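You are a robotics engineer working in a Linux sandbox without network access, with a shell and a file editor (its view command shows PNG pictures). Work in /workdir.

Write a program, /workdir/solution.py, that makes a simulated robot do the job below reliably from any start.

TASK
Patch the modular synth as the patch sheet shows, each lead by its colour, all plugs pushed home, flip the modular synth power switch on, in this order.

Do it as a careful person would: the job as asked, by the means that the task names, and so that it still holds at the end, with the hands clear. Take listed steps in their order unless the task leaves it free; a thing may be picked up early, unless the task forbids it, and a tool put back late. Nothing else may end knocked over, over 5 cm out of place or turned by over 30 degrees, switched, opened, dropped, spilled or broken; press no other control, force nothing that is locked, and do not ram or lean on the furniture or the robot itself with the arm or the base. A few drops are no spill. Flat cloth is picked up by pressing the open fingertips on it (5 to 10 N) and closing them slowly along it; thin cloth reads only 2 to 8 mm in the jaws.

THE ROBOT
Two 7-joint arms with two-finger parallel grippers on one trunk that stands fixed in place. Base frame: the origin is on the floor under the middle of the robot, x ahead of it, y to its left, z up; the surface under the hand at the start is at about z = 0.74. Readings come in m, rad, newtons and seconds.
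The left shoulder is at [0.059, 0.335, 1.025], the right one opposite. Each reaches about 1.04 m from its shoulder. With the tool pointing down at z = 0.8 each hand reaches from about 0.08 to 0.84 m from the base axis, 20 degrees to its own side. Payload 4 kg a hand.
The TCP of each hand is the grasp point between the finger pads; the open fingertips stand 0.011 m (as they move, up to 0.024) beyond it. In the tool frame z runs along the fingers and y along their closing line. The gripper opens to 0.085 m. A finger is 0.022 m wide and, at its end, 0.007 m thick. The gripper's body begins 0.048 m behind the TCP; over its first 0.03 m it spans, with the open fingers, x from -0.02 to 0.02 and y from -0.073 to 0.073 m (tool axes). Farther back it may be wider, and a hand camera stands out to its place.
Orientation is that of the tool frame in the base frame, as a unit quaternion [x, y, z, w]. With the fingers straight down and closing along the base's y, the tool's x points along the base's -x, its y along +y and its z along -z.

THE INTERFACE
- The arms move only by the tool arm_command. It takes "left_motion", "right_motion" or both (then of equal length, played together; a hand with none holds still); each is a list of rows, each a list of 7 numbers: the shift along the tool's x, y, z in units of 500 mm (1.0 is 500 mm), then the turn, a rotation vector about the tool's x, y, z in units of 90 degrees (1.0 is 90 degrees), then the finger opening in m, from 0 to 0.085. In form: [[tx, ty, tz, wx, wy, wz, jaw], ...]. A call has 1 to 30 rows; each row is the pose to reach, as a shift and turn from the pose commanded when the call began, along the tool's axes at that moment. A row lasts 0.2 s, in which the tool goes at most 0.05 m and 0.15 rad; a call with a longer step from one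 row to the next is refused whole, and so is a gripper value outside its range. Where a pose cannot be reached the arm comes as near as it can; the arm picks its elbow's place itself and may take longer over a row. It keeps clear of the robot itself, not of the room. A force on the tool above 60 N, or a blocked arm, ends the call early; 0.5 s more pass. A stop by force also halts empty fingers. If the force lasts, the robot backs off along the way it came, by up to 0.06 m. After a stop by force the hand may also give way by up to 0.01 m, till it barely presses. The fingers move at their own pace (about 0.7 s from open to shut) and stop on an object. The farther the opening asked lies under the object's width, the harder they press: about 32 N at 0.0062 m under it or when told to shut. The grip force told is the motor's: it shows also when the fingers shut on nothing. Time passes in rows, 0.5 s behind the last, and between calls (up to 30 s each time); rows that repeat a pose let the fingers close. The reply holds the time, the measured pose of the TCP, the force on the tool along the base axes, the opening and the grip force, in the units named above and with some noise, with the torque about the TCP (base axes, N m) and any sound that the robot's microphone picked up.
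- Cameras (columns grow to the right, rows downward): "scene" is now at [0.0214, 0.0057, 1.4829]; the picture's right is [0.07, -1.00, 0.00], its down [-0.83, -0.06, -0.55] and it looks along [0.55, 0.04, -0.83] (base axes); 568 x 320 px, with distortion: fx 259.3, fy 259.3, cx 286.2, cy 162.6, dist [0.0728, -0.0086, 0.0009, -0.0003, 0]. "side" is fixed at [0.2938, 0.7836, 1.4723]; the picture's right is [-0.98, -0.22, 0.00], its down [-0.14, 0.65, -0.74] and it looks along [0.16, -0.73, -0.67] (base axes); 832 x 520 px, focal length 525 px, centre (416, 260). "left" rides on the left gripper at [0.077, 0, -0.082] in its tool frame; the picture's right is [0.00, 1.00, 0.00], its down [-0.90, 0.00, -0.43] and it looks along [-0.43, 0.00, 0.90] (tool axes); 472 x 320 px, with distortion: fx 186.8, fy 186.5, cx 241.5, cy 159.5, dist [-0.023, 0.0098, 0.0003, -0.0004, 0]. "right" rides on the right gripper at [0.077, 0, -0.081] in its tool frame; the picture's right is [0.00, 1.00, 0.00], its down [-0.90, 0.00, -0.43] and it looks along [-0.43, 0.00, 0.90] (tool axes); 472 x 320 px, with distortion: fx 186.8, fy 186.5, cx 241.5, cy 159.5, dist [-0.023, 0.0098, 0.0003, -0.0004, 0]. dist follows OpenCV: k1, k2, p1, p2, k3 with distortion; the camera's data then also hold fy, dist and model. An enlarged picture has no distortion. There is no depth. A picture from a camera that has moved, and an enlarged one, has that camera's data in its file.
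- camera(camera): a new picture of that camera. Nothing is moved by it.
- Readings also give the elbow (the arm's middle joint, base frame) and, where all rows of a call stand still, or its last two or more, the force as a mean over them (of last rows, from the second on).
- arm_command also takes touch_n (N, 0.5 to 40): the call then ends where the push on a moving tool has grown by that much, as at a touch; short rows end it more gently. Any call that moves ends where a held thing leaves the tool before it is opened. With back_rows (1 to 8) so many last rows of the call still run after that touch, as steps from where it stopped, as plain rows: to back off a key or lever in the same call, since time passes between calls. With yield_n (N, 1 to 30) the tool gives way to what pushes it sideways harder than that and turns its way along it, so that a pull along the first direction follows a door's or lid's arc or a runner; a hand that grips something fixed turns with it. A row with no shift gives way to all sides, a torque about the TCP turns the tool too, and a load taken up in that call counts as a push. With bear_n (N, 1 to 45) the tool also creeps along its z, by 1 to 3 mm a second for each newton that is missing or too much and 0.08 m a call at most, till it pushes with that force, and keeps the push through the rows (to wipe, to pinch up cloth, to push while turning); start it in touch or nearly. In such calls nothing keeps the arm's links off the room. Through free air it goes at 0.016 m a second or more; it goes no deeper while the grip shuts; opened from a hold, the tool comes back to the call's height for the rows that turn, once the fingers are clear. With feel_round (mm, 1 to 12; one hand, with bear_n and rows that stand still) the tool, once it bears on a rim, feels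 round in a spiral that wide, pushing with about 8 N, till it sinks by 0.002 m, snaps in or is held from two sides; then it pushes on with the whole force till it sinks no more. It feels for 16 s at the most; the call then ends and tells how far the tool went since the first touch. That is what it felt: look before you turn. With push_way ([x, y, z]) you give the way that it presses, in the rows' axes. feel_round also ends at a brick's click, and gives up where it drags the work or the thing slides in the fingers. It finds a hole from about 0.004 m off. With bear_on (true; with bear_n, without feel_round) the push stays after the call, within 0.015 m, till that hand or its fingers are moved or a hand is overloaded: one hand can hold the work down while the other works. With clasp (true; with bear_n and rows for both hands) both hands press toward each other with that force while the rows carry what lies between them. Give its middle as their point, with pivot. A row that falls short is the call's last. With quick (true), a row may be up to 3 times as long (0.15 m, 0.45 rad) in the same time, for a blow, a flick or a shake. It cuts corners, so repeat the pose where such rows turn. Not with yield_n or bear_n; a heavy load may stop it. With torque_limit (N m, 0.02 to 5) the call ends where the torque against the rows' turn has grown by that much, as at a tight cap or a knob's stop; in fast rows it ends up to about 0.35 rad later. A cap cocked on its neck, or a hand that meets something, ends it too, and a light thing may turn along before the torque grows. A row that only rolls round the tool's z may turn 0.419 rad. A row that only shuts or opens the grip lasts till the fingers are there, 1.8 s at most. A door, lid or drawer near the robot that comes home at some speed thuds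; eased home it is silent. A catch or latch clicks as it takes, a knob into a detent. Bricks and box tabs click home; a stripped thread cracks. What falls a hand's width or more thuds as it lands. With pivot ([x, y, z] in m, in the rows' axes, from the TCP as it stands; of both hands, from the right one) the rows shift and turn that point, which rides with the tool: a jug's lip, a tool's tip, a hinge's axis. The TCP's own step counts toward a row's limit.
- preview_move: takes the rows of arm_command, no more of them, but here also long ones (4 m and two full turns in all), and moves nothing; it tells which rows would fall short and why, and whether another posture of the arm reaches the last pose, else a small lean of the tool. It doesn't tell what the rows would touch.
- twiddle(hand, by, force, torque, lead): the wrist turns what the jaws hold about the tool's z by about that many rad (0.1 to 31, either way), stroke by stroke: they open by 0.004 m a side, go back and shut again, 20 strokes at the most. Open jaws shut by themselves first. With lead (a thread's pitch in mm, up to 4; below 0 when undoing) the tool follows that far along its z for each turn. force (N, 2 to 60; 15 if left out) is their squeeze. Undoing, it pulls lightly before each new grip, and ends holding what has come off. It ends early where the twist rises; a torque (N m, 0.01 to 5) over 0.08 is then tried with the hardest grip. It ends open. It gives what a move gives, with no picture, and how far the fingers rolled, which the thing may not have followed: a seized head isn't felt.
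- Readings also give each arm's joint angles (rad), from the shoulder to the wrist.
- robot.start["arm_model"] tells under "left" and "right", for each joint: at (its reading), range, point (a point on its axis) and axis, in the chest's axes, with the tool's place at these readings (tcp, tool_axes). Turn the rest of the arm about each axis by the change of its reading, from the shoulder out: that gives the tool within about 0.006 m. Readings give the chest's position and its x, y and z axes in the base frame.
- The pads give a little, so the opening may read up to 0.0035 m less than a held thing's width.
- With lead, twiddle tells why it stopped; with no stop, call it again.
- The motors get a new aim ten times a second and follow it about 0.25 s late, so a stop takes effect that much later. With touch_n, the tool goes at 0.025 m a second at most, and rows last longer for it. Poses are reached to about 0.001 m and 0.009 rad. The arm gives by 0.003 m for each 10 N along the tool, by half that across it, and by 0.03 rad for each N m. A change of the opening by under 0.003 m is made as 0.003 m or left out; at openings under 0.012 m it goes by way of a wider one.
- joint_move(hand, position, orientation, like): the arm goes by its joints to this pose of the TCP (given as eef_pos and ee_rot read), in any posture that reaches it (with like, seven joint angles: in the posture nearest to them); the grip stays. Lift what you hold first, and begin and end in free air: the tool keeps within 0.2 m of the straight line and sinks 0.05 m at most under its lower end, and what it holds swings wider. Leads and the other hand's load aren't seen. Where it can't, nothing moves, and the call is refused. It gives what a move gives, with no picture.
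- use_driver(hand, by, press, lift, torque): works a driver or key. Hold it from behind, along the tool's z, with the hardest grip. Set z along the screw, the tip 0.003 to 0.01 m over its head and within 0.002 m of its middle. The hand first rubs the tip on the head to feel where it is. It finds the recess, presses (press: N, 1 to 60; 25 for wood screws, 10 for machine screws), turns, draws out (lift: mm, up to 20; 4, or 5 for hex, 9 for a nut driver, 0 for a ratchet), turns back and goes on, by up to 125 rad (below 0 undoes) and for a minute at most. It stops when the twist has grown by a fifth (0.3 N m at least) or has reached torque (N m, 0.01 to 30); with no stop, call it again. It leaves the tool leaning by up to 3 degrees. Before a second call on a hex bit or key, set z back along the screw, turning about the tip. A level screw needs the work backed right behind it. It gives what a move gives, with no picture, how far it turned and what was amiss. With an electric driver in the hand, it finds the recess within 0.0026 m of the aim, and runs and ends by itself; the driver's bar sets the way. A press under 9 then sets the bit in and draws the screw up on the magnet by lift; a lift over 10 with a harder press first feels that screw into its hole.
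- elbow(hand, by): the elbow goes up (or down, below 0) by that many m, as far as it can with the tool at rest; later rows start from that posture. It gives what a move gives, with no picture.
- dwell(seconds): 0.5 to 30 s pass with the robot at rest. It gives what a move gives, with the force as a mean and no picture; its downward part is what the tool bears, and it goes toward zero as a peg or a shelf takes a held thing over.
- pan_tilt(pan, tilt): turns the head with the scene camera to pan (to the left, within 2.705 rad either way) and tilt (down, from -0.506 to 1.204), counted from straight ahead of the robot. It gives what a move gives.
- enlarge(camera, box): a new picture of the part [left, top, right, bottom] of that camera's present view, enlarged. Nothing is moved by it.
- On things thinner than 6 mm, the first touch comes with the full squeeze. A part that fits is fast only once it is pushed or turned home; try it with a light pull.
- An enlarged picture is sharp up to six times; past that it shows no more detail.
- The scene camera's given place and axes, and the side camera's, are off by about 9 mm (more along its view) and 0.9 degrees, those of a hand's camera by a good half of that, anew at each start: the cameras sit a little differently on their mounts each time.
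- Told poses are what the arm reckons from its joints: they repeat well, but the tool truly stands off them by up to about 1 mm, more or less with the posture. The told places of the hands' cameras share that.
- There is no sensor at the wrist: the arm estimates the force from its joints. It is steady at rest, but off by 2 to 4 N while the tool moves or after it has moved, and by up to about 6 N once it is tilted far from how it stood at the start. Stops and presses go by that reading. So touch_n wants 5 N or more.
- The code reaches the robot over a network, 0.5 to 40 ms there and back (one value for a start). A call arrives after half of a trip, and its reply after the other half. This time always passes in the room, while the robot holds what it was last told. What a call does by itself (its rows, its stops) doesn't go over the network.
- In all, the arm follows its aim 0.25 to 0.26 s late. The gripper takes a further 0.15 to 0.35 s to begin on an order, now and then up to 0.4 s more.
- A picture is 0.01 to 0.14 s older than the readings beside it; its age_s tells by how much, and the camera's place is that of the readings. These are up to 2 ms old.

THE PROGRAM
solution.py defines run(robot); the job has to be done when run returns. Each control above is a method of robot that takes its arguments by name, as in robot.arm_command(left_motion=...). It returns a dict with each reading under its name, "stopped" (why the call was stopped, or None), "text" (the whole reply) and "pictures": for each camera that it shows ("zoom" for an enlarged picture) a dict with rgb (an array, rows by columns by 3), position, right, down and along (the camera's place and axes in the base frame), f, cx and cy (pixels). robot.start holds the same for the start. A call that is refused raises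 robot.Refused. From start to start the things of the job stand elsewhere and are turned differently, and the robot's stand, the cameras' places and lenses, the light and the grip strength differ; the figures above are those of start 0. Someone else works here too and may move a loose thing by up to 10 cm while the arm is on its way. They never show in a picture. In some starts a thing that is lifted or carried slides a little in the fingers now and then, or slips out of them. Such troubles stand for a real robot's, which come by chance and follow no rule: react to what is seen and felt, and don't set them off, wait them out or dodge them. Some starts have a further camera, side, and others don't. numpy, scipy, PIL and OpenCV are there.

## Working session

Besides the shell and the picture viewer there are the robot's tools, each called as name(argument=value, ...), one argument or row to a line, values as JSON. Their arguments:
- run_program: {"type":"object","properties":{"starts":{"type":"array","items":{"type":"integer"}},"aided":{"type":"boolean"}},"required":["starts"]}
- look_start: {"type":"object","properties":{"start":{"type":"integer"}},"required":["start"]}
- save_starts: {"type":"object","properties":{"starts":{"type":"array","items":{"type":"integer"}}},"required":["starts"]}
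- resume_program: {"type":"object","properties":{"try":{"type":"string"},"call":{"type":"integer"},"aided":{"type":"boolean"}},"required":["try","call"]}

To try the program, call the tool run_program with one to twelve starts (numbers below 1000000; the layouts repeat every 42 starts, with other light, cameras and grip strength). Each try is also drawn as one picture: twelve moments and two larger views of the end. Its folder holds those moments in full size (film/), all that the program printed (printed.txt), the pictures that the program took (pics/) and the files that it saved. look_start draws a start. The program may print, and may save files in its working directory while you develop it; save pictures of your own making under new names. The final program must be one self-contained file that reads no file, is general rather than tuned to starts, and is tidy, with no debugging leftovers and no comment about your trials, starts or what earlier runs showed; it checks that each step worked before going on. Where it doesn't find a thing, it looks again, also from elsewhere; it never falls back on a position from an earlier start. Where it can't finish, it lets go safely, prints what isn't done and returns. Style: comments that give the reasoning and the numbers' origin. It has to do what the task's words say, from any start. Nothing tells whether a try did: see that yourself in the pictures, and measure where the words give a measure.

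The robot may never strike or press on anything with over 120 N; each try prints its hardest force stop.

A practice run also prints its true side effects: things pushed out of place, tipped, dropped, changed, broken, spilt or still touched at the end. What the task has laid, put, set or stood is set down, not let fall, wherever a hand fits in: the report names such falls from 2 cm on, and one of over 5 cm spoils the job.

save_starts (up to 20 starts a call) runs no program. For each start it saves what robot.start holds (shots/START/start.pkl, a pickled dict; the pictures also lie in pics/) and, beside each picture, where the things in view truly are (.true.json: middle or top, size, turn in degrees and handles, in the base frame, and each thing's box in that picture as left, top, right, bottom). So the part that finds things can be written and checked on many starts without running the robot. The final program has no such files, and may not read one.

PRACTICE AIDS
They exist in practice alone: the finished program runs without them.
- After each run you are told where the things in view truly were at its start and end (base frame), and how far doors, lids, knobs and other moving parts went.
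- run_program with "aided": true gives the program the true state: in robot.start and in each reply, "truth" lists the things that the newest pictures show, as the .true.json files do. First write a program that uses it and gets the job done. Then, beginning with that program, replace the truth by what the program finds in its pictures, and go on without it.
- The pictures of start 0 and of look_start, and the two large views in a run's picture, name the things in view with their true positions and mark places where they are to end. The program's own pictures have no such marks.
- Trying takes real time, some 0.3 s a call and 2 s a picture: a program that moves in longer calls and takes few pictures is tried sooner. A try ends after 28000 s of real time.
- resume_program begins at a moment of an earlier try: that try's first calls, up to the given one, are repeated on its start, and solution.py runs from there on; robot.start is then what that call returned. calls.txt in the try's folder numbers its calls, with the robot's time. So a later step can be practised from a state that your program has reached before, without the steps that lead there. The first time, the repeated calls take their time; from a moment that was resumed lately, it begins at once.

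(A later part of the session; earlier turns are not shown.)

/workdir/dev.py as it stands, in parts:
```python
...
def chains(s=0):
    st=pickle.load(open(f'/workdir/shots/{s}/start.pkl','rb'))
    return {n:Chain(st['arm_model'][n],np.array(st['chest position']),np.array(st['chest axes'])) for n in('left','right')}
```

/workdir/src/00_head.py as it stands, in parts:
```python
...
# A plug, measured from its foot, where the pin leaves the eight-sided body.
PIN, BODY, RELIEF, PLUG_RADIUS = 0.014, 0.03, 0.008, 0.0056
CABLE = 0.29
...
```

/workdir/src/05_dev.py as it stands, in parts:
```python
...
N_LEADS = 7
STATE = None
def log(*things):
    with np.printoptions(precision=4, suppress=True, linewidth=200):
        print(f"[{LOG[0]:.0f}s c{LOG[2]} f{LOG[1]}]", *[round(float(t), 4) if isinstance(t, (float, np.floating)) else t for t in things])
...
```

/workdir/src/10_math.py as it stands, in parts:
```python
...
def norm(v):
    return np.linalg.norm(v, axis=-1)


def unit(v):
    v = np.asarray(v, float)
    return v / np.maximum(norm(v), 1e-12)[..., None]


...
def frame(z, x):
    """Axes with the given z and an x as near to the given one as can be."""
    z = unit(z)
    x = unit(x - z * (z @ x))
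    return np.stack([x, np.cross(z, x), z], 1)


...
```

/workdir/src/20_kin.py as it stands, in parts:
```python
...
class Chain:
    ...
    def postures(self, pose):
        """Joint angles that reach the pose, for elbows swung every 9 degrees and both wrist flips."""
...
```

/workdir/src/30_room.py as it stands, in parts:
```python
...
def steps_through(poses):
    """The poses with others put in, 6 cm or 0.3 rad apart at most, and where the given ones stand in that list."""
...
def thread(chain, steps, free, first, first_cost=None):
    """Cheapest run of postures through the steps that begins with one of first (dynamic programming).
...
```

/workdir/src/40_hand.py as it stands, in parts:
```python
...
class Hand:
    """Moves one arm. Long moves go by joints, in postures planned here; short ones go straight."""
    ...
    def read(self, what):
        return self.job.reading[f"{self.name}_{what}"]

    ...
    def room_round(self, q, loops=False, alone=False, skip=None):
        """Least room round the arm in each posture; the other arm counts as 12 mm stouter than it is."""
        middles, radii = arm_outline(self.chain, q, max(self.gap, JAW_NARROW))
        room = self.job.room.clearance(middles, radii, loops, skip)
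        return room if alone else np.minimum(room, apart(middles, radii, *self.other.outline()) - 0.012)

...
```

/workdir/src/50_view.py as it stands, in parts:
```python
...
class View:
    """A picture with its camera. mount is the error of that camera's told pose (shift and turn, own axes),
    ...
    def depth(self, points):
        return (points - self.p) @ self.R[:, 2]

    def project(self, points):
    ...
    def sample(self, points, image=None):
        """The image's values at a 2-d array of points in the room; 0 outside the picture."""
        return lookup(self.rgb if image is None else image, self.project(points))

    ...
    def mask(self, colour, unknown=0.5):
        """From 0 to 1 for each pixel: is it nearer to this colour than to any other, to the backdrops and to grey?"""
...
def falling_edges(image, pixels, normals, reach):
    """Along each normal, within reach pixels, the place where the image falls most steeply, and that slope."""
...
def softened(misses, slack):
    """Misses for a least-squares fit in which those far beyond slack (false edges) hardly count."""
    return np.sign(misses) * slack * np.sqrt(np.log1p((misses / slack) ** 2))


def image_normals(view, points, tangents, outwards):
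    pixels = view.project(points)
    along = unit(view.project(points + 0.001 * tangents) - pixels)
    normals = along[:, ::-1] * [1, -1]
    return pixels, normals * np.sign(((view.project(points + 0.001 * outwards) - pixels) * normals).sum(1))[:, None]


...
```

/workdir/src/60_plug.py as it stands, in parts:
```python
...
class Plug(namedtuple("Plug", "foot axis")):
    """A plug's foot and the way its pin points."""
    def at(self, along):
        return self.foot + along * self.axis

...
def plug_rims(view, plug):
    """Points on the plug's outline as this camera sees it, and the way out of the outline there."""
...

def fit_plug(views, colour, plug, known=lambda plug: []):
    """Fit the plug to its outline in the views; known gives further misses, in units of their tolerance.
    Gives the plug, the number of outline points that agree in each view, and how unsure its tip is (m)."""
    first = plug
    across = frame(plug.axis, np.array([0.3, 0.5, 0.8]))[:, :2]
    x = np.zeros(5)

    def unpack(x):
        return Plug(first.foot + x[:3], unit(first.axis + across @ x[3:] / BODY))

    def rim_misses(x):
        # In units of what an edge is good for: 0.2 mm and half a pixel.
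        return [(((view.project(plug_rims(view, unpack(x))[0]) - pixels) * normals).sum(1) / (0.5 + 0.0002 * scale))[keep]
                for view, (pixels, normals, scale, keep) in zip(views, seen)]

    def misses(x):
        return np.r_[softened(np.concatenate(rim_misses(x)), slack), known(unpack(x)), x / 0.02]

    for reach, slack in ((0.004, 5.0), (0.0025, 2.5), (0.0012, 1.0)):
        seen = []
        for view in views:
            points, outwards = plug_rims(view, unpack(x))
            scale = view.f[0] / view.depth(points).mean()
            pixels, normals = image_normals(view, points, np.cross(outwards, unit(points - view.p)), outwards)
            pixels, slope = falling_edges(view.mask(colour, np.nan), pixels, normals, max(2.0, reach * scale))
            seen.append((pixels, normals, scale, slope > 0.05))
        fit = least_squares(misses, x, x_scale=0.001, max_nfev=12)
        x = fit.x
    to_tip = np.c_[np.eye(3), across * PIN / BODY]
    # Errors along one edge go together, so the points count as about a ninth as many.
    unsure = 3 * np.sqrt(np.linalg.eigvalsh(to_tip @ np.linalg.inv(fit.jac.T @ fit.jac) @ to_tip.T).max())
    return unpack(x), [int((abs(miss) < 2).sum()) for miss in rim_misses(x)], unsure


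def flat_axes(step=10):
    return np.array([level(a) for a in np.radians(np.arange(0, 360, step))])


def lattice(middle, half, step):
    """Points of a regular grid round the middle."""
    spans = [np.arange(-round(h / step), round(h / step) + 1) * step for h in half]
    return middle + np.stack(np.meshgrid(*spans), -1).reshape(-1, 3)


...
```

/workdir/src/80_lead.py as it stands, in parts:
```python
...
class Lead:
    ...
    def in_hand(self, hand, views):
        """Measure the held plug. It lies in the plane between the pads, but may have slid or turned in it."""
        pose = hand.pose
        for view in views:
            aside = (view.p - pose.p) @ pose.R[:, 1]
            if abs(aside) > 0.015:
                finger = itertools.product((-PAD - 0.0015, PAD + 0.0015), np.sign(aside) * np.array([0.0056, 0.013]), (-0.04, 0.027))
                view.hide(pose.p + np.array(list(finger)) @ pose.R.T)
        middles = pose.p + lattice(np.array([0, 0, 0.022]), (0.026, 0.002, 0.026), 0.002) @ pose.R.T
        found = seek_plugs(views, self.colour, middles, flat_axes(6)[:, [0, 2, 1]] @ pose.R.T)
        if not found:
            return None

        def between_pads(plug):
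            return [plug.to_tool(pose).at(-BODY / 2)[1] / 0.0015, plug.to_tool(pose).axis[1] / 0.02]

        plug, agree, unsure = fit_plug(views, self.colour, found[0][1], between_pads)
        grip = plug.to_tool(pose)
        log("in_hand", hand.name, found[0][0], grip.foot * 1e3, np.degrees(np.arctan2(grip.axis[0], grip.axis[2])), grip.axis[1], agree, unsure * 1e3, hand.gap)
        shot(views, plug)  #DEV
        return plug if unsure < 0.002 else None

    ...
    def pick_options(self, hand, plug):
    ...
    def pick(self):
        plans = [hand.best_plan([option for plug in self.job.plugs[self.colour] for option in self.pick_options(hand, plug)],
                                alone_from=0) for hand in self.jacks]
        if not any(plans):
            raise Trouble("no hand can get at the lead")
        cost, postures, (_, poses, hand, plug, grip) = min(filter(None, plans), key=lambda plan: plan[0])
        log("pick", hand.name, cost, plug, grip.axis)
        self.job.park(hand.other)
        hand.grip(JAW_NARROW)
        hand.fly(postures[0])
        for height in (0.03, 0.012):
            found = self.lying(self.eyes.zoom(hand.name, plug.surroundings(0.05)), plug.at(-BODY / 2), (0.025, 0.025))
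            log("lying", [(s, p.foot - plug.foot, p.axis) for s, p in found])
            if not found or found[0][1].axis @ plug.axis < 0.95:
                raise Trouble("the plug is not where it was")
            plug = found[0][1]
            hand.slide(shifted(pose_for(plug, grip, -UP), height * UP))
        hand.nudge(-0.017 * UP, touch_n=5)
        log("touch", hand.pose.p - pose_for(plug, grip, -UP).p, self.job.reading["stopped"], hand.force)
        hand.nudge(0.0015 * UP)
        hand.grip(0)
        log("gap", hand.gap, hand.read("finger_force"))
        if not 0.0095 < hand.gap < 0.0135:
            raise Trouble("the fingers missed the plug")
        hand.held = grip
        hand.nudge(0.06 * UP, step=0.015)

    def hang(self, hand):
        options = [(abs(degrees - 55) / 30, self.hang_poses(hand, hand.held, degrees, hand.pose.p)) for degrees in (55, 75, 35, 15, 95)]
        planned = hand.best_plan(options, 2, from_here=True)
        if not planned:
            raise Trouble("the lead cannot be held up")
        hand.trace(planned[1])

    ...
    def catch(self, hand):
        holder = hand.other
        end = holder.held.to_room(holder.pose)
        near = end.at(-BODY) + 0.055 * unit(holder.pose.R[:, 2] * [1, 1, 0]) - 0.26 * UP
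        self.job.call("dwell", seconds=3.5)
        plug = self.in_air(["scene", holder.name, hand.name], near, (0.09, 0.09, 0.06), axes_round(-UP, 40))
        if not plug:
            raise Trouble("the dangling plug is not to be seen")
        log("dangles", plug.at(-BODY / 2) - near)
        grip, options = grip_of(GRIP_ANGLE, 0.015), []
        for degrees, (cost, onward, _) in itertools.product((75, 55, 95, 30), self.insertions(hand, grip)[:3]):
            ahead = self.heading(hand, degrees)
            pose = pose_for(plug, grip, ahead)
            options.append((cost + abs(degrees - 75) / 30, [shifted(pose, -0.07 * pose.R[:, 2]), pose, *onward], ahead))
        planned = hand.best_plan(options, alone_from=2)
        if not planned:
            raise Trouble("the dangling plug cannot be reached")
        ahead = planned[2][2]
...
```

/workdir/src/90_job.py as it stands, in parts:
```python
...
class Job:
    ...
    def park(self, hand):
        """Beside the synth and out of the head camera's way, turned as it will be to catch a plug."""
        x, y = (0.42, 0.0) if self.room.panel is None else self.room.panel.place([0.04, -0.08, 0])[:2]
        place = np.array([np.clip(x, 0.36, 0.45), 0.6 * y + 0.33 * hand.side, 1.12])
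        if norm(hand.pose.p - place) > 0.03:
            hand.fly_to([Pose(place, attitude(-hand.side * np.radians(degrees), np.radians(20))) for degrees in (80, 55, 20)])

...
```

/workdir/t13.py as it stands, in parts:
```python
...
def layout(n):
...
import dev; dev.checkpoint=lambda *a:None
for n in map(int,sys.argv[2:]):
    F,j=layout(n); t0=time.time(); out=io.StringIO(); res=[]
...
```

View /workdir/v/a.png

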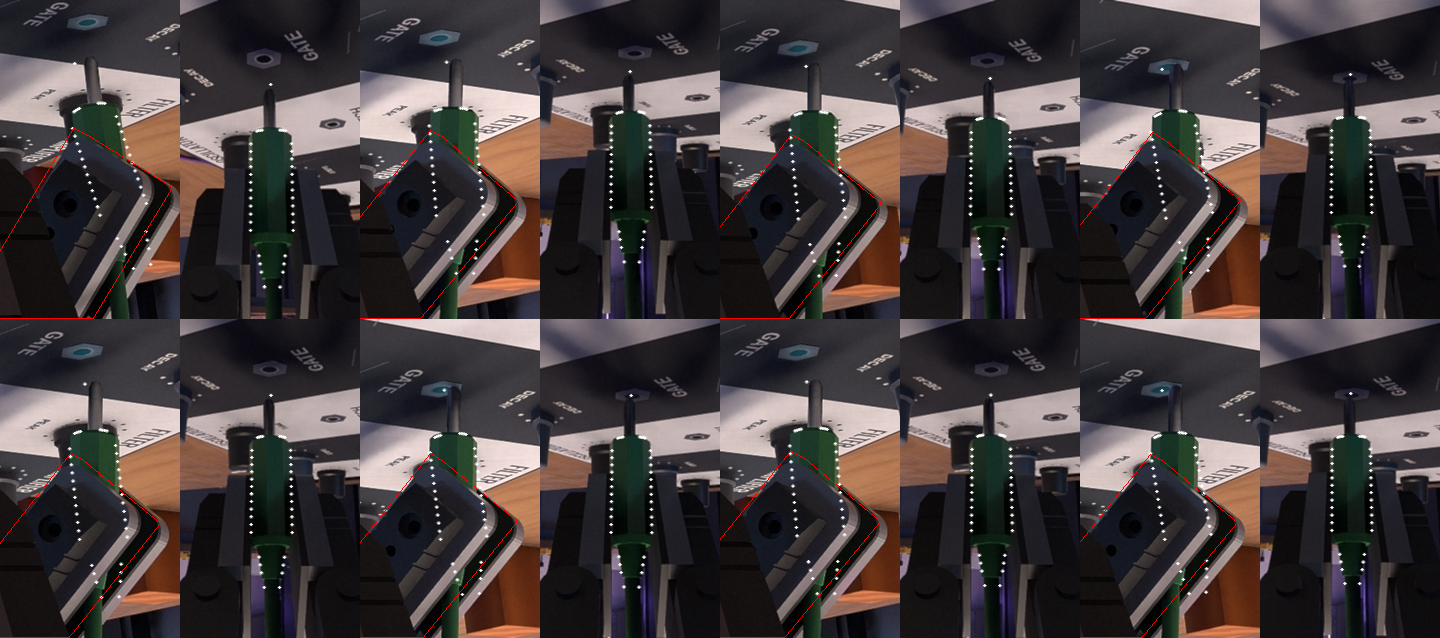

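```bash
cd /workdir && python - <<'E'
p='src/60_plug.py'; s=open(p).read()
old=s[s.index("    first = plug\n    across"):s.index("def flat_axes")]
new='''    first = plug
    across = frame(plug.axis, np.array([0.3, 0.5, 0.8]))[:, :2]
    # Blur and shade make a plug look up to 0.5 mm slimmer or stouter. So that this is not taken for distance,
    # each view has two unknowns for it: one for the foot's end and one for the cable's.
    rear = np.clip((plug.foot - plug_rims(views[0], plug)[0]) @ plug.axis / BODY, 0, 1)
    x = np.zeros(5 + 2 * len(views))
    play = np.where(np.arange(len(x)) < 5, 0.02, 0.0005)

    def unpack(x):
        return Plug(first.foot + x[:3], unit(first.axis + across @ x[3:5] / BODY))

    def rim_misses(x):
        each = []
        for view, swell, (pixels, normals, scale, keep) in zip(views, x[5:].reshape(-1, 2), seen):
            points, outwards = plug_rims(view, unpack(x))
            points = points + np.interp(rear, (0, 1), swell)[:, None] * outwards
            # In units of what an edge is good for: 0.2 mm and half a pixel.
            each.append((((view.project(points) - pixels) * normals).sum(1) / (0.5 + 0.0002 * scale))[keep])
        return each

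    def misses(x):
        return np.r_[softened(np.concatenate(rim_misses(x)), slack), known(unpack(x)), x / play]

    for reach, slack in ((0.004, 5.0), (0.0025, 2.5), (0.0015, 1.0)):
        seen = []
        for view in views:
            points, outwards = plug_rims(view, unpack(x))
            scale = view.f[0] / view.depth(points).mean()
            pixels, normals = image_normals(view, points, np.cross(outwards, unit(points - view.p)), outwards)
            pixels, slope = falling_edges(view.mask(colour, np.nan), pixels, normals, max(2.0, reach * scale))
            seen.append((pixels, normals, scale, slope > 0.05))
        fit = least_squares(misses, x, x_scale=0.001, max_nfev=12)
        x = fit.x
    to_tip = np.c_[np.eye(3), across * PIN / BODY]
    # Errors along one edge go together, so the points count as about a quarter as many.
    unsure = 2 * np.sqrt(np.linalg.eigvalsh(to_tip @ np.linalg.inv(fit.jac.T @ fit.jac)[:5, :5] @ to_tip.T).max())
    return unpack(x), [int((abs(miss) < 2).sum()) for miss in rim_misses(x)], unsure


'''
s=s.replace(old,new); open(p,'w').write(s)
E
python t15.py
```

```text
[0s c0 f0] in_hand right 0.8646 [16.9273  1.4738 32.6909] 47.7438 0.0024 [14, 34] 0.8975 0.0112
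130_zoom [-3.3491 -1.8691  9.8845]
[0s c0 f0] in_hand right 0.8753 [16.8472  1.6678 32.7389] 43.7687 0.011 [14, 32] 1.3908 0.0112
134_zoom [1.6383 0.3581 5.4455]
[0s c0 f0] in_hand right 0.8686 [16.8865  1.5856 32.7253] 42.3829 0.0108 [14, 36] 1.3341 0.0112
138_zoom [0.5193 2.5508 4.968 ]
[0s c0 f0] in_hand right 0.8579 [17.9001  1.3423 31.4368] 52.9921 -0.0025 [12, 38] 1.334 0.0112
142_zoom [-1.4105 -3.308  -0.7264]
[0s c0 f0] in_hand right 0.8823 [17.068   1.6798 32.6406] 47.2335 0.0111 [14, 35] 0.8804 0.0112
145_zoom [-0.6981 -0.2535  8.1044]
[0s c0 f0] in_hand right 0.8559 [16.9309  1.4587 32.3396] 45.0475 0.0058 [13, 36] 1.3916 0.0112
149_zoom [ 1.0059  0.5664 -0.8439]
[0s c0 f0] in_hand right 0.877 [16.8788  1.7036 32.7339] 43.3336 0.0114 [14, 32] 1.3383 0.0112
153_zoom [0.8998 1.3068 7.6219]
[0s c0 f0] in_hand right 0.8559 [16.9422  1.4533 32.469 ] 47.3209 0.0039 [14, 34] 1.1012 0.0112
157_zoom [ 0.5964  0.7839 -0.6963]
[0s c0 f0] in_hand right 0.8854 [17.1465  1.6916 32.5562] 42.5992 0.0143 [14, 34] 1.3027 0.0112
160_zoom [1.353  1.6387 7.963 ]
[0s c0 f0] in_hand right 0.8597 [16.8314  1.4457 32.5082] 45.2731 0.0019 [14, 35] 1.3801 0.0112
164_zoom [ 0.1622  1.43   -0.6916]
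```

View /workdir/v/a.png

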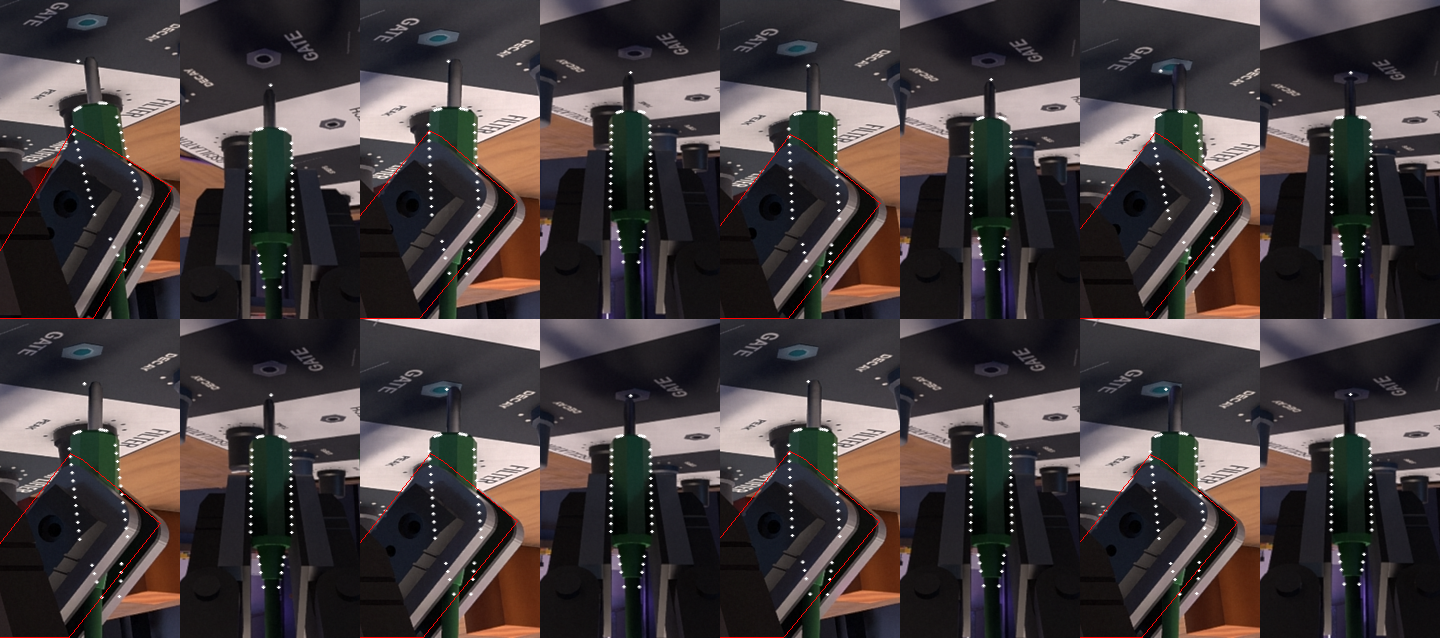

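```bash
cd /workdir && python - <<'E'
p='src/60_plug.py'; s=open(p).read()
s=s.replace('''def fit_plug(''','''def seen_pin(view, plug):
    """Where the view shows the pin, as the pixel of a point on its middle line and the normal there; None if it is
    not plain. Bare metal may be lighter or darker than its backdrop, so a pair of edges of either sense will do."""
    aside = unit(np.cross(plug.axis, plug.foot - view.p))
    along, offsets = np.linspace(0.002, PIN - 0.003, 19)[:, None], np.arange(-70, 71) * 0.0001
    strip = view.sample(plug.at(along[..., None]) + offsets[:, None] * aside, np.log(view.rgb + np.float32(15)))
    edges = norm(ndimage.gaussian_filter1d(strip, 2.5, axis=1, order=1))
    edges /= edges + 0.02
    trials = np.array(list(itertools.product(np.arange(-8, 9) * 0.0001, np.arange(-40, 41) * 0.0001)))  # at foot, at tip
    lines = trials[:, 0] + (trials[:, 1] - trials[:, 0]) * along / PIN
    sides = [np.take_along_axis(edges, np.round((lines + r) / 0.0001).astype(int) + 70, 1).mean(0) for r in (-PIN_RADIUS, PIN_RADIUS)]
    score = np.sqrt(sides[0] * sides[1])
    middle = lines[-4]
    rival = score[abs(middle - middle[score.argmax()]) > 0.0012].max()
    if score.max() < 1.12 * rival:
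        return None
    point = plug.at(along[-4]) + middle[score.argmax()] * aside
    return along[-4], *(a[0] for a in image_normals(view, point[None], plug.axis, aside))


def fit_plug(''')
s=s.replace('''    def misses(x):
        return np.r_[softened(np.concatenate(rim_misses(x)), slack), known(unpack(x)), x / play]
''','''    def misses(x):
        # The pin's line rests on 38 edge points, so it is good for a third of what one of them is.
        off = [3 * (view.project(unpack(x).at(along)) - pixel) @ normal / (0.5 + 0.0002 * scale)
               for view, scale, along, pixel, normal in pins]
        return np.r_[softened(np.concatenate(rim_misses(x)), slack), softened(np.array(off), 5.0), known(unpack(x)), x / play]
''')
s=s.replace('''        seen = []
        for view in views:
            points, outwards = plug_rims''','''        seen, pins = [], []
        for view in views:
            points, outwards = plug_rims''')
s=s.replace('''slope > 0.05))
''','''slope > 0.05))
            pin = reach < 0.003 and seen_pin(view, unpack(x))
            if pin:
                pins.append((view, scale, *pin))
''')
s=s.replace("    to_tip =","    PINS[:] = [p[0].camera for p in pins]  #DEV\n    to_tip =")
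open(p,'w').write(s)
p='src/00_head.py'; s=open(p).read()
s=s.replace("PIN, BODY, RELIEF, PLUG_RADIUS = 0.014, 0.03, 0.008, 0.0056","PIN, BODY, RELIEF = 0.014, 0.03, 0.008\nPIN_RADIUS, PLUG_RADIUS = 0.00175, 0.0056")
open(p,'w').write(s)
p='src/05_dev.py'; s=open(p).read()
s=s.replace("STATE = None","STATE = None\nPINS = []"); open(p,'w').write(s)
p='src/80_lead.py'; s=open(p).read()
s=s.replace("agree, unsure * 1e3, hand.gap)","agree, PINS, unsure * 1e3, hand.gap)"); open(p,'w').write(s)
E
python t15.py
```

```text
[0s c0 f0] in_hand right 0.8646 [16.3706  1.15   33.3574] 37.6546 -0.0011 [14, 33] ['left', 'right'] 0.4123 0.0112
130_zoom [-1.4169  0.8492  9.6125]
[0s c0 f0] in_hand right 0.8753 [16.7073  1.2522 33.0701] 39.2347 0.0028 [14, 29] ['left', 'right'] 0.3891 0.0112
134_zoom [2.8011 1.3595 5.4724]
[0s c0 f0] in_hand right 0.8686 [16.7401  1.3131 32.9478] 39.3606 0.002 [14, 36] ['left', 'right'] 0.3865 0.0112
138_zoom [1.3477 3.231  5.0058]
[0s c0 f0] in_hand right 0.8579 [16.4596  1.2529 33.1007] 40.4669 -0.0014 [9, 36] ['left', 'right'] 0.4729 0.0112
142_zoom [ 1.174   1.2669 -0.7496]
[0s c0 f0] in_hand right 0.8823 [16.5853  1.3408 33.1697] 38.4388 0.0024 [14, 35] ['left', 'right'] 0.3974 0.0112
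145_zoom [1.073  2.0335 8.2797]
[0s c0 f0] in_hand right 0.8559 [16.4811  1.2774 32.8498] 39.2132 0.0023 [13, 36] ['left', 'right'] 0.3855 0.0112
149_zoom [ 2.2275  2.2869 -0.7032]
[0s c0 f0] in_hand right 0.877 [16.7274  1.2346 33.162 ] 38.1619 0.0014 [13, 29] ['left', 'right'] 0.4115 0.0112
153_zoom [2.2453 2.4724 7.6101]
[0s c0 f0] in_hand right 0.8559 [16.0527  1.2737 33.4905] 42.8749 -0.0003 [9, 34] ['left', 'right'] 0.4596 0.0112
157_zoom [ 1.9899  2.7993 -0.6417]
[0s c0 f0] in_hand right 0.8854 [16.8687  1.348  32.9052] 37.9962 0.0045 [13, 35] ['left', 'right'] 0.3964 0.0112
160_zoom [2.5314 2.7662 8.0993]
[0s c0 f0] in_hand right 0.8597 [16.6838  1.1889 32.8916] 41.2458 -0.0027 [14, 31] ['left', 'right'] 0.414 0.0112
164_zoom [ 1.1004  2.4716 -0.7453]
```

View /workdir/v/a.png

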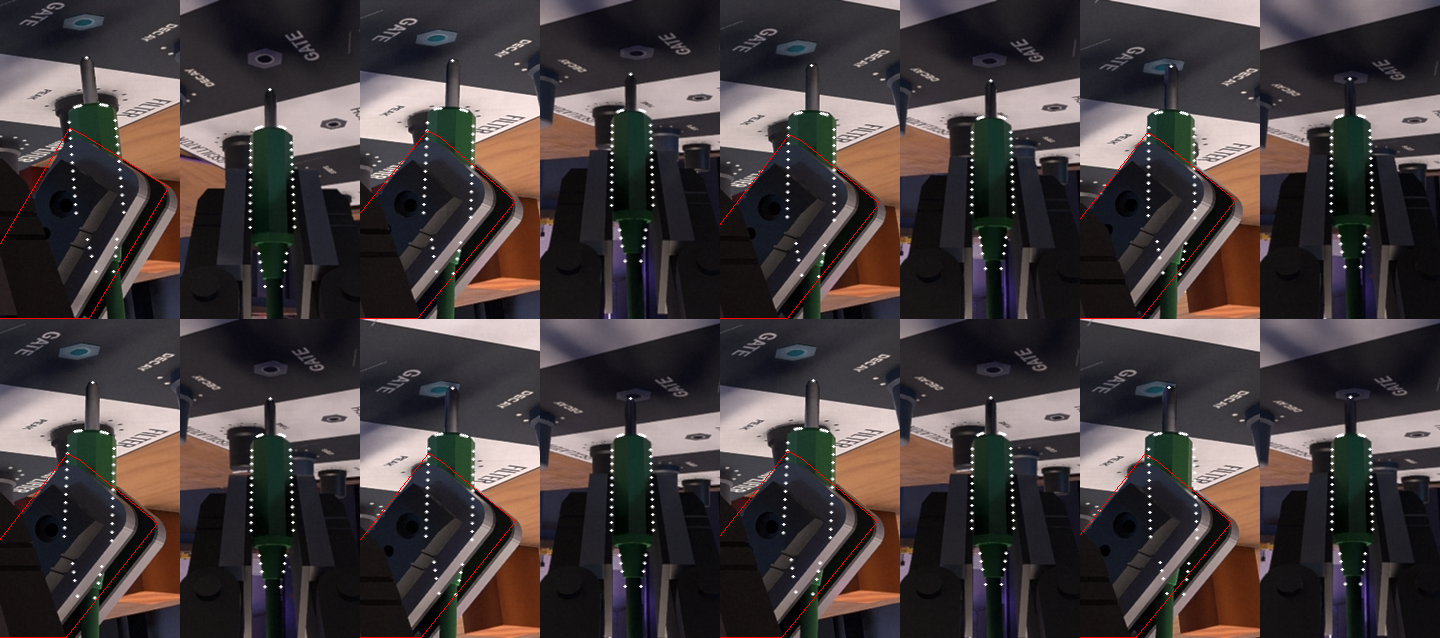

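```bash
cd /workdir
sed -i 's/grip, options = grip_of(GRIP_ANGLE, 0.015), \[\]/grip, options = grip_of(GRIP_ANGLE, 0.009), []/' src/80_lead.py
python -c "
from dev import *
c=chains()['left'];print(c.low,c.high,c.upper,c.fore,c.hand)"
export OMP_NUM_THREADS=1 OPENBLAS_NUM_THREADS=1; (timeout 500 python t13.py q 0 1 2 3 4 5 > v/p1.txt 2>&1 &) ; timeout 500 python t13.py q 6 7 8 9 10 11 > v/p2.txt 2>&1; sleep 20; cat v/p1.txt v/p2.txt
```

```text
[-3.0543 -2.1991 -3.0543  0.0349 -3.0543 -2.042  -3.0543] [3.0543 2.1991 3.0543 2.5307 3.0543 2.042  3.0543] 0.42073968023105524 0.31439534250853396 0.3095002666083766
0 [ 0.51 -0.05] sim 481 calls 289 cpu 13 short 0 ['red: the second plug cannot be brought to its jack']
1 [0.53 0.19] sim 440 calls 279 cpu 13 short 0 ['orange: the second plug cannot be brought to its jack']
2 [ 0.44 -0.06] sim 452 calls 288 cpu 13 short 0 []
3 [ 0.52 -0.03] sim 431 calls 260 cpu 12 short 0 ['red: the right hand has no clear way']
4 [0.47 0.12] sim 400 calls 234 cpu 11 short 0 ['red: the dangling plug cannot be reached', 'yellow: the left hand has no clear way']
5 [0.58 0.13] sim 439 calls 289 cpu 11 short 0 []
6 [0.53 0.  ] sim 465 calls 294 cpu 14 short 1 []
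7 [0.51 0.04] sim 433 calls 287 cpu 13 short 0 []
8 [ 0.5  -0.04] sim 455 calls 291 cpu 11 short 0 ['red: the second plug cannot be brought to its jack']
9 [0.51 0.18] sim 386 calls 214 cpu 11 short 0 ['green: the second plug cannot be brought to its jack', 'red: the dangling plug cannot be reached', 'yellow: the left hand has no clear way']
10 [0.47 0.06] sim 462 calls 276 cpu 12 short 0 ['red: the dangling plug cannot be reached']
11 [0.47 0.01] sim 442 calls 236 cpu 11 short 0 ['green: the second plug cannot be brought to its jack', 'blue: the second plug cannot be brought to its jack', 'purple: the second plug cannot be brought to its jack', 'yellow: the left hand has no clear way']
```

```bash
cd /workdir && cat > t14.py <<'E'
import sys; args=sys.argv[1:]; sys.argv=['','q']
src=open('t13.py').read(); exec(src)
def why(hand,poses,from_here,**k):
    steps,marks=steps_through([hand.pose]*from_here+poses)
    free=lambda q,i: hand.room_round(q,alone=i>=(marks[k['alone_from']] if k.get('alone_from',99)<len(marks) else 99))>.002
    first=hand.q[None] if from_here else hand.chain.postures(steps[0])
    if not from_here:
        n0=len(first); first=first[free(first,0)] if len(first) else first
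        if not len(first): return f'no first of {n0} at {steps[0].p.round(2)}'
    for n in range(2,len(steps)+1):
        if not thread(hand.chain,steps[:n],free,first):
            q=hand.chain.postures(steps[n-1]); prev=thread(hand.chain,steps[:n-1],free,first) if n>2 else None
            return f'dies at {n-1} of {marks}: p {steps[n-1].p.round(2)} ik {len(q)} free {free(q,n-1).sum() if len(q) else 0} prev {prev and prev[1][-1].round(1)}'
    return 'ok'
old=Hand.best_plan
def bp(s,options,enough=3,**how):
    r=old(s,options,enough,**how)
    if not r and options and sys._getframe(1).f_code.co_name!='pick':
        print('  ',sys._getframe(1).f_code.co_name,s.name,'q',s.q.round(1),file=sys.stderr)
        for o in sorted(options,key=lambda o:o[0])[:4]: print('     ',round(o[0],1),why(s,o[1],how.get('from_here',False),**{k:v for k,v in how.items() if k!='from_here'}),file=sys.stderr)
    return r
Hand.best_plan=bp
sys.argv=['','q',*args]
exec(src[src.index('for n in map'):])
E
export OMP_NUM_THREADS=1; python t14.py 0 4 11 2>&1 | cut -c1-170
```

```text
   catch left q [-1.3  1.  -2.1  1.6 -2.5 -1.7  0.7]
      0.6 dies at 5 of [0, 2, 4, 7, 8]: p [0.39 0.14 0.94] ik 0 free 0 prev [-1.8 -0.9 -1.   2.4  1.8 -1.8  2. ]
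      0.7 dies at 5 of [0, 2, 5, 8, 9]: p [0.37 0.14 0.98] ik 0 free 0 prev [-1.4 -0.4 -1.3  2.4  1.8 -0.9  1.8]
      1.0 dies at 7 of [0, 2, 6, 9, 10]: p [0.38 0.13 0.94] ik 0 free 0 prev [-0.6  0.5 -1.8  2.4 -1.7 -1.  -1.9]
      1.3 dies at 5 of [0, 2, 4, 7, 8]: p [0.39 0.14 0.94] ik 0 free 0 prev [-0.9  1.  -2.1  2.4  1.4  1.   2. ]
0 [ 0.51 -0.05] sim 481 calls 289 cpu 12 short 0 ['red: the second plug cannot be brought to its jack']
4 [0.47 0.12] sim 400 calls 234 cpu 12 short 0 ['red: the dangling plug cannot be reached', 'yellow: the left hand has no clear way']
11 [0.47 0.01] sim 442 calls 236 cpu 11 short 0 ['green: the second plug cannot be brought to its jack', 'blue: the second plug cannot be brought to its jack', 'purple: t
```

```bash
cd /workdir && cat > t16.py <<'E'
import sys; args=sys.argv[1:]; sys.argv=['','q']
exec(open('t14.py').read().split('old=Hand')[0].split('\n',1)[1])
for n in map(int,args):
    F,j=layout(n)
    for h in j.hands.values(): j.park(h)
    out=[]
    for c in PATCH:
        l=L(j,c,PATCH[c]); s=''
        for h in j.hands.values():
            for p in j.plugs[c]:
                o=[o for o in l.pick_options(h,p) if abs(o[4].axis[0]-np.sin(np.radians(40)))<.01]
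                if not o: s+='c'; continue
                w=why(h,o[0][1],False,alone_from=0)
                s+='+' if w=='ok' else '0' if w.startswith('no') else 'p' if int(w.split()[2])<=5 else 'h'
        out.append(f'{c[:3]} {s}')
    print(n,j.room.panel.origin[:2].round(2),' '.join(out))
E
export OMP_NUM_THREADS=1; python t16.py $(seq 0 20) > v/p1.txt & python t16.py $(seq 21 41) > v/p2.txt; wait; cat v/p1.txt v/p2.txt
```

```text
0 [ 0.51 -0.05] gre c+ch blu 0p+p pur ++00 red cccc pin +pp0 ora 00p+ yel p+0h
1 [0.53 0.19] gre +chc blu php+ pur ++00 red +p+p pin +p00 ora 0hp0 yel ++h0
2 [ 0.44 -0.06] gre c+c+ blu 0h+0 pur +chc red hc+c pin +ph0 ora 00p+ yel c+c+
3 [ 0.52 -0.03] gre c+ch blu chc+ pur c+c0 red 0c+c pin +p00 ora 00p+ yel p+ph
4 [0.47 0.12] gre +chc blu +h0+ pur ++00 red hc+c pin +p00 ora 0hp+ yel +0h0
5 [0.58 0.13] gre c+ch blu h0++ pur +c0c red hc+c pin +p00 ora 00p0 yel ++h0
6 [0.53 0.  ] gre c+ch blu h0++ pur 0+00 red 0hp+ pin +p00 ora 00p+ yel +++h
7 [0.51 0.04] gre +chc blu chc+ pur c+cp red hc+c pin +c0c ora 0pp+ yel +php
8 [ 0.5  -0.04] gre c+ch blu +p+p pur +c0c red cccc pin +c0c ora 00p+ yel ++0h
9 [0.51 0.18] gre cccc blu p+p+ pur c+c0 red chc+ pin +p00 ora 0hp+ yel p+0h
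10 [0.47 0.06] gre c+ch blu +h0+ pur +cpc red chc+ pin +p00 ora 0hp+ yel +0h+
11 [0.47 0.01] gre cccc blu 0h00 pur cccc red hc+c pin +p00 ora 0pp+ yel ++++
12 [0.52 0.03] gre +chc blu h0+p pur cccc red chc+ pin +c0c ora 00p+ yel ++h+
13 [0.43 0.06] gre +c+c blu h000 pur pp0p red chc+ pin +p00 ora 0hp+ yel 0++h
14 [0.51 0.13] gre cccc blu chc+ pur +c0c red hc+c pin +p00 ora 0ppp yel ++0h
15 [0.56 0.13] gre c+ch blu php+ pur ++00 red c+c+ pin +p00 ora 0pp0 yel ++0h
16 [0.47 0.  ] gre c+c+ blu chc0 pur cccc red chc+ pin cccc ora cccc yel 0+++
17 [0.5  0.01] gre c+ch blu 0h++ pur +cpc red hc+c pin +c0c ora 00p+ yel c+ch
18 [0.56 0.14] gre cccc blu chc+ pur cccc red hc+c pin +p00 ora 0pp0 yel ++0h
19 [ 0.39 -0.06] gre c+c+ blu hc0c pur +chc red hc0c pin +ph0 ora 0pp+ yel c+c+
20 [ 0.61 -0.06] gre c+ch blu 0h++ pur c0c0 red cccc pin 0000 ora 00p0 yel +ph0
21 [0.5  0.13] gre c+ch blu h+++ pur ++00 red hc+c pin +p00 ora 0hp+ yel +chc
22 [ 0.46 -0.  ] gre c+ch blu chc+ pur ++p0 red chc+ pin +pp0 ora 0pp+ yel 0+0h
23 [0.53 0.05] gre c+ch blu 0h++ pur cccc red 0hp+ pin +p00 ora 00p+ yel +++h
24 [0.5  0.03] gre c+ch blu h0+p pur ++0p red chc+ pin +p00 ora 0pp+ yel c+ch
25 [0.52 0.05] gre c+ch blu h0+p pur +p00 red chc+ pin +p00 ora 00p+ yel p+0h
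26 [ 0.58 -0.02] gre c+ch blu h0++ pur cpc0 red chc+ pin 0p00 ora 00p+ yel ++h+
27 [ 0.51 -0.01] gre c+ch blu 0h++ pur p+00 red cccc pin +p00 ora 00pp yel p+0h
28 [0.42 0.09] gre c+ch blu +h0+ pur +cpc red chc+ pin cccc ora 0hp+ yel 000h
29 [0.56 0.08] gre c+ch blu cccc pur 0000 red hc+c pin +p00 ora 00p+ yel ++h0
30 [0.57 0.02] gre c+ch blu h+++ pur +c0c red cccc pin +p00 ora 00p+ yel ++0h
31 [0.42 0.  ] gre 0++h blu 0h00 pur c+ch red chc0 pin +chc ora 0hp+ yel 0++h
32 [0.56 0.09] gre c+ch blu +p+p pur ++00 red chc+ pin +p00 ora 00p0 yel +chc
33 [0.45 0.13] gre c+ch blu 0h++ pur +c0c red cccc pin +p00 ora 0cpc yel 00h0
34 [0.47 0.1 ] gre p+0h blu 0h0+ pur ++00 red chc+ pin +p00 ora 0hp+ yel +0h+
35 [0.45 0.13] gre c+ch blu +h0+ pur cccc red c+c+ pin +p00 ora php+ yel 0p0h
36 [0.41 0.1 ] gre c+ch blu ph0+ pur c+ch red chc+ pin +p00 ora php+ yel 000h
37 [0.51 0.01] gre c+ch blu 0h++ pur +cpc red hc+c pin +p00 ora 00p+ yel ++h+
38 [0.47 0.11] gre 0+0h blu h++0 pur +c0c red +c+c pin +p00 ora 0hp+ yel p+0h
39 [0.49 0.11] gre c+ch blu c+c+ pur +c0c red hc+c pin +p00 ora 0hp+ yel c+ch
40 [0.51 0.07] gre +chc blu hp+p pur +c0c red hc+c pin +p00 ora 0pp+ yel ++h0
41 [ 0.53 -0.  ] gre c+ch blu h0++ pur c+cp red chc+ pin +p00 ora 00p+ yel ++h+
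```

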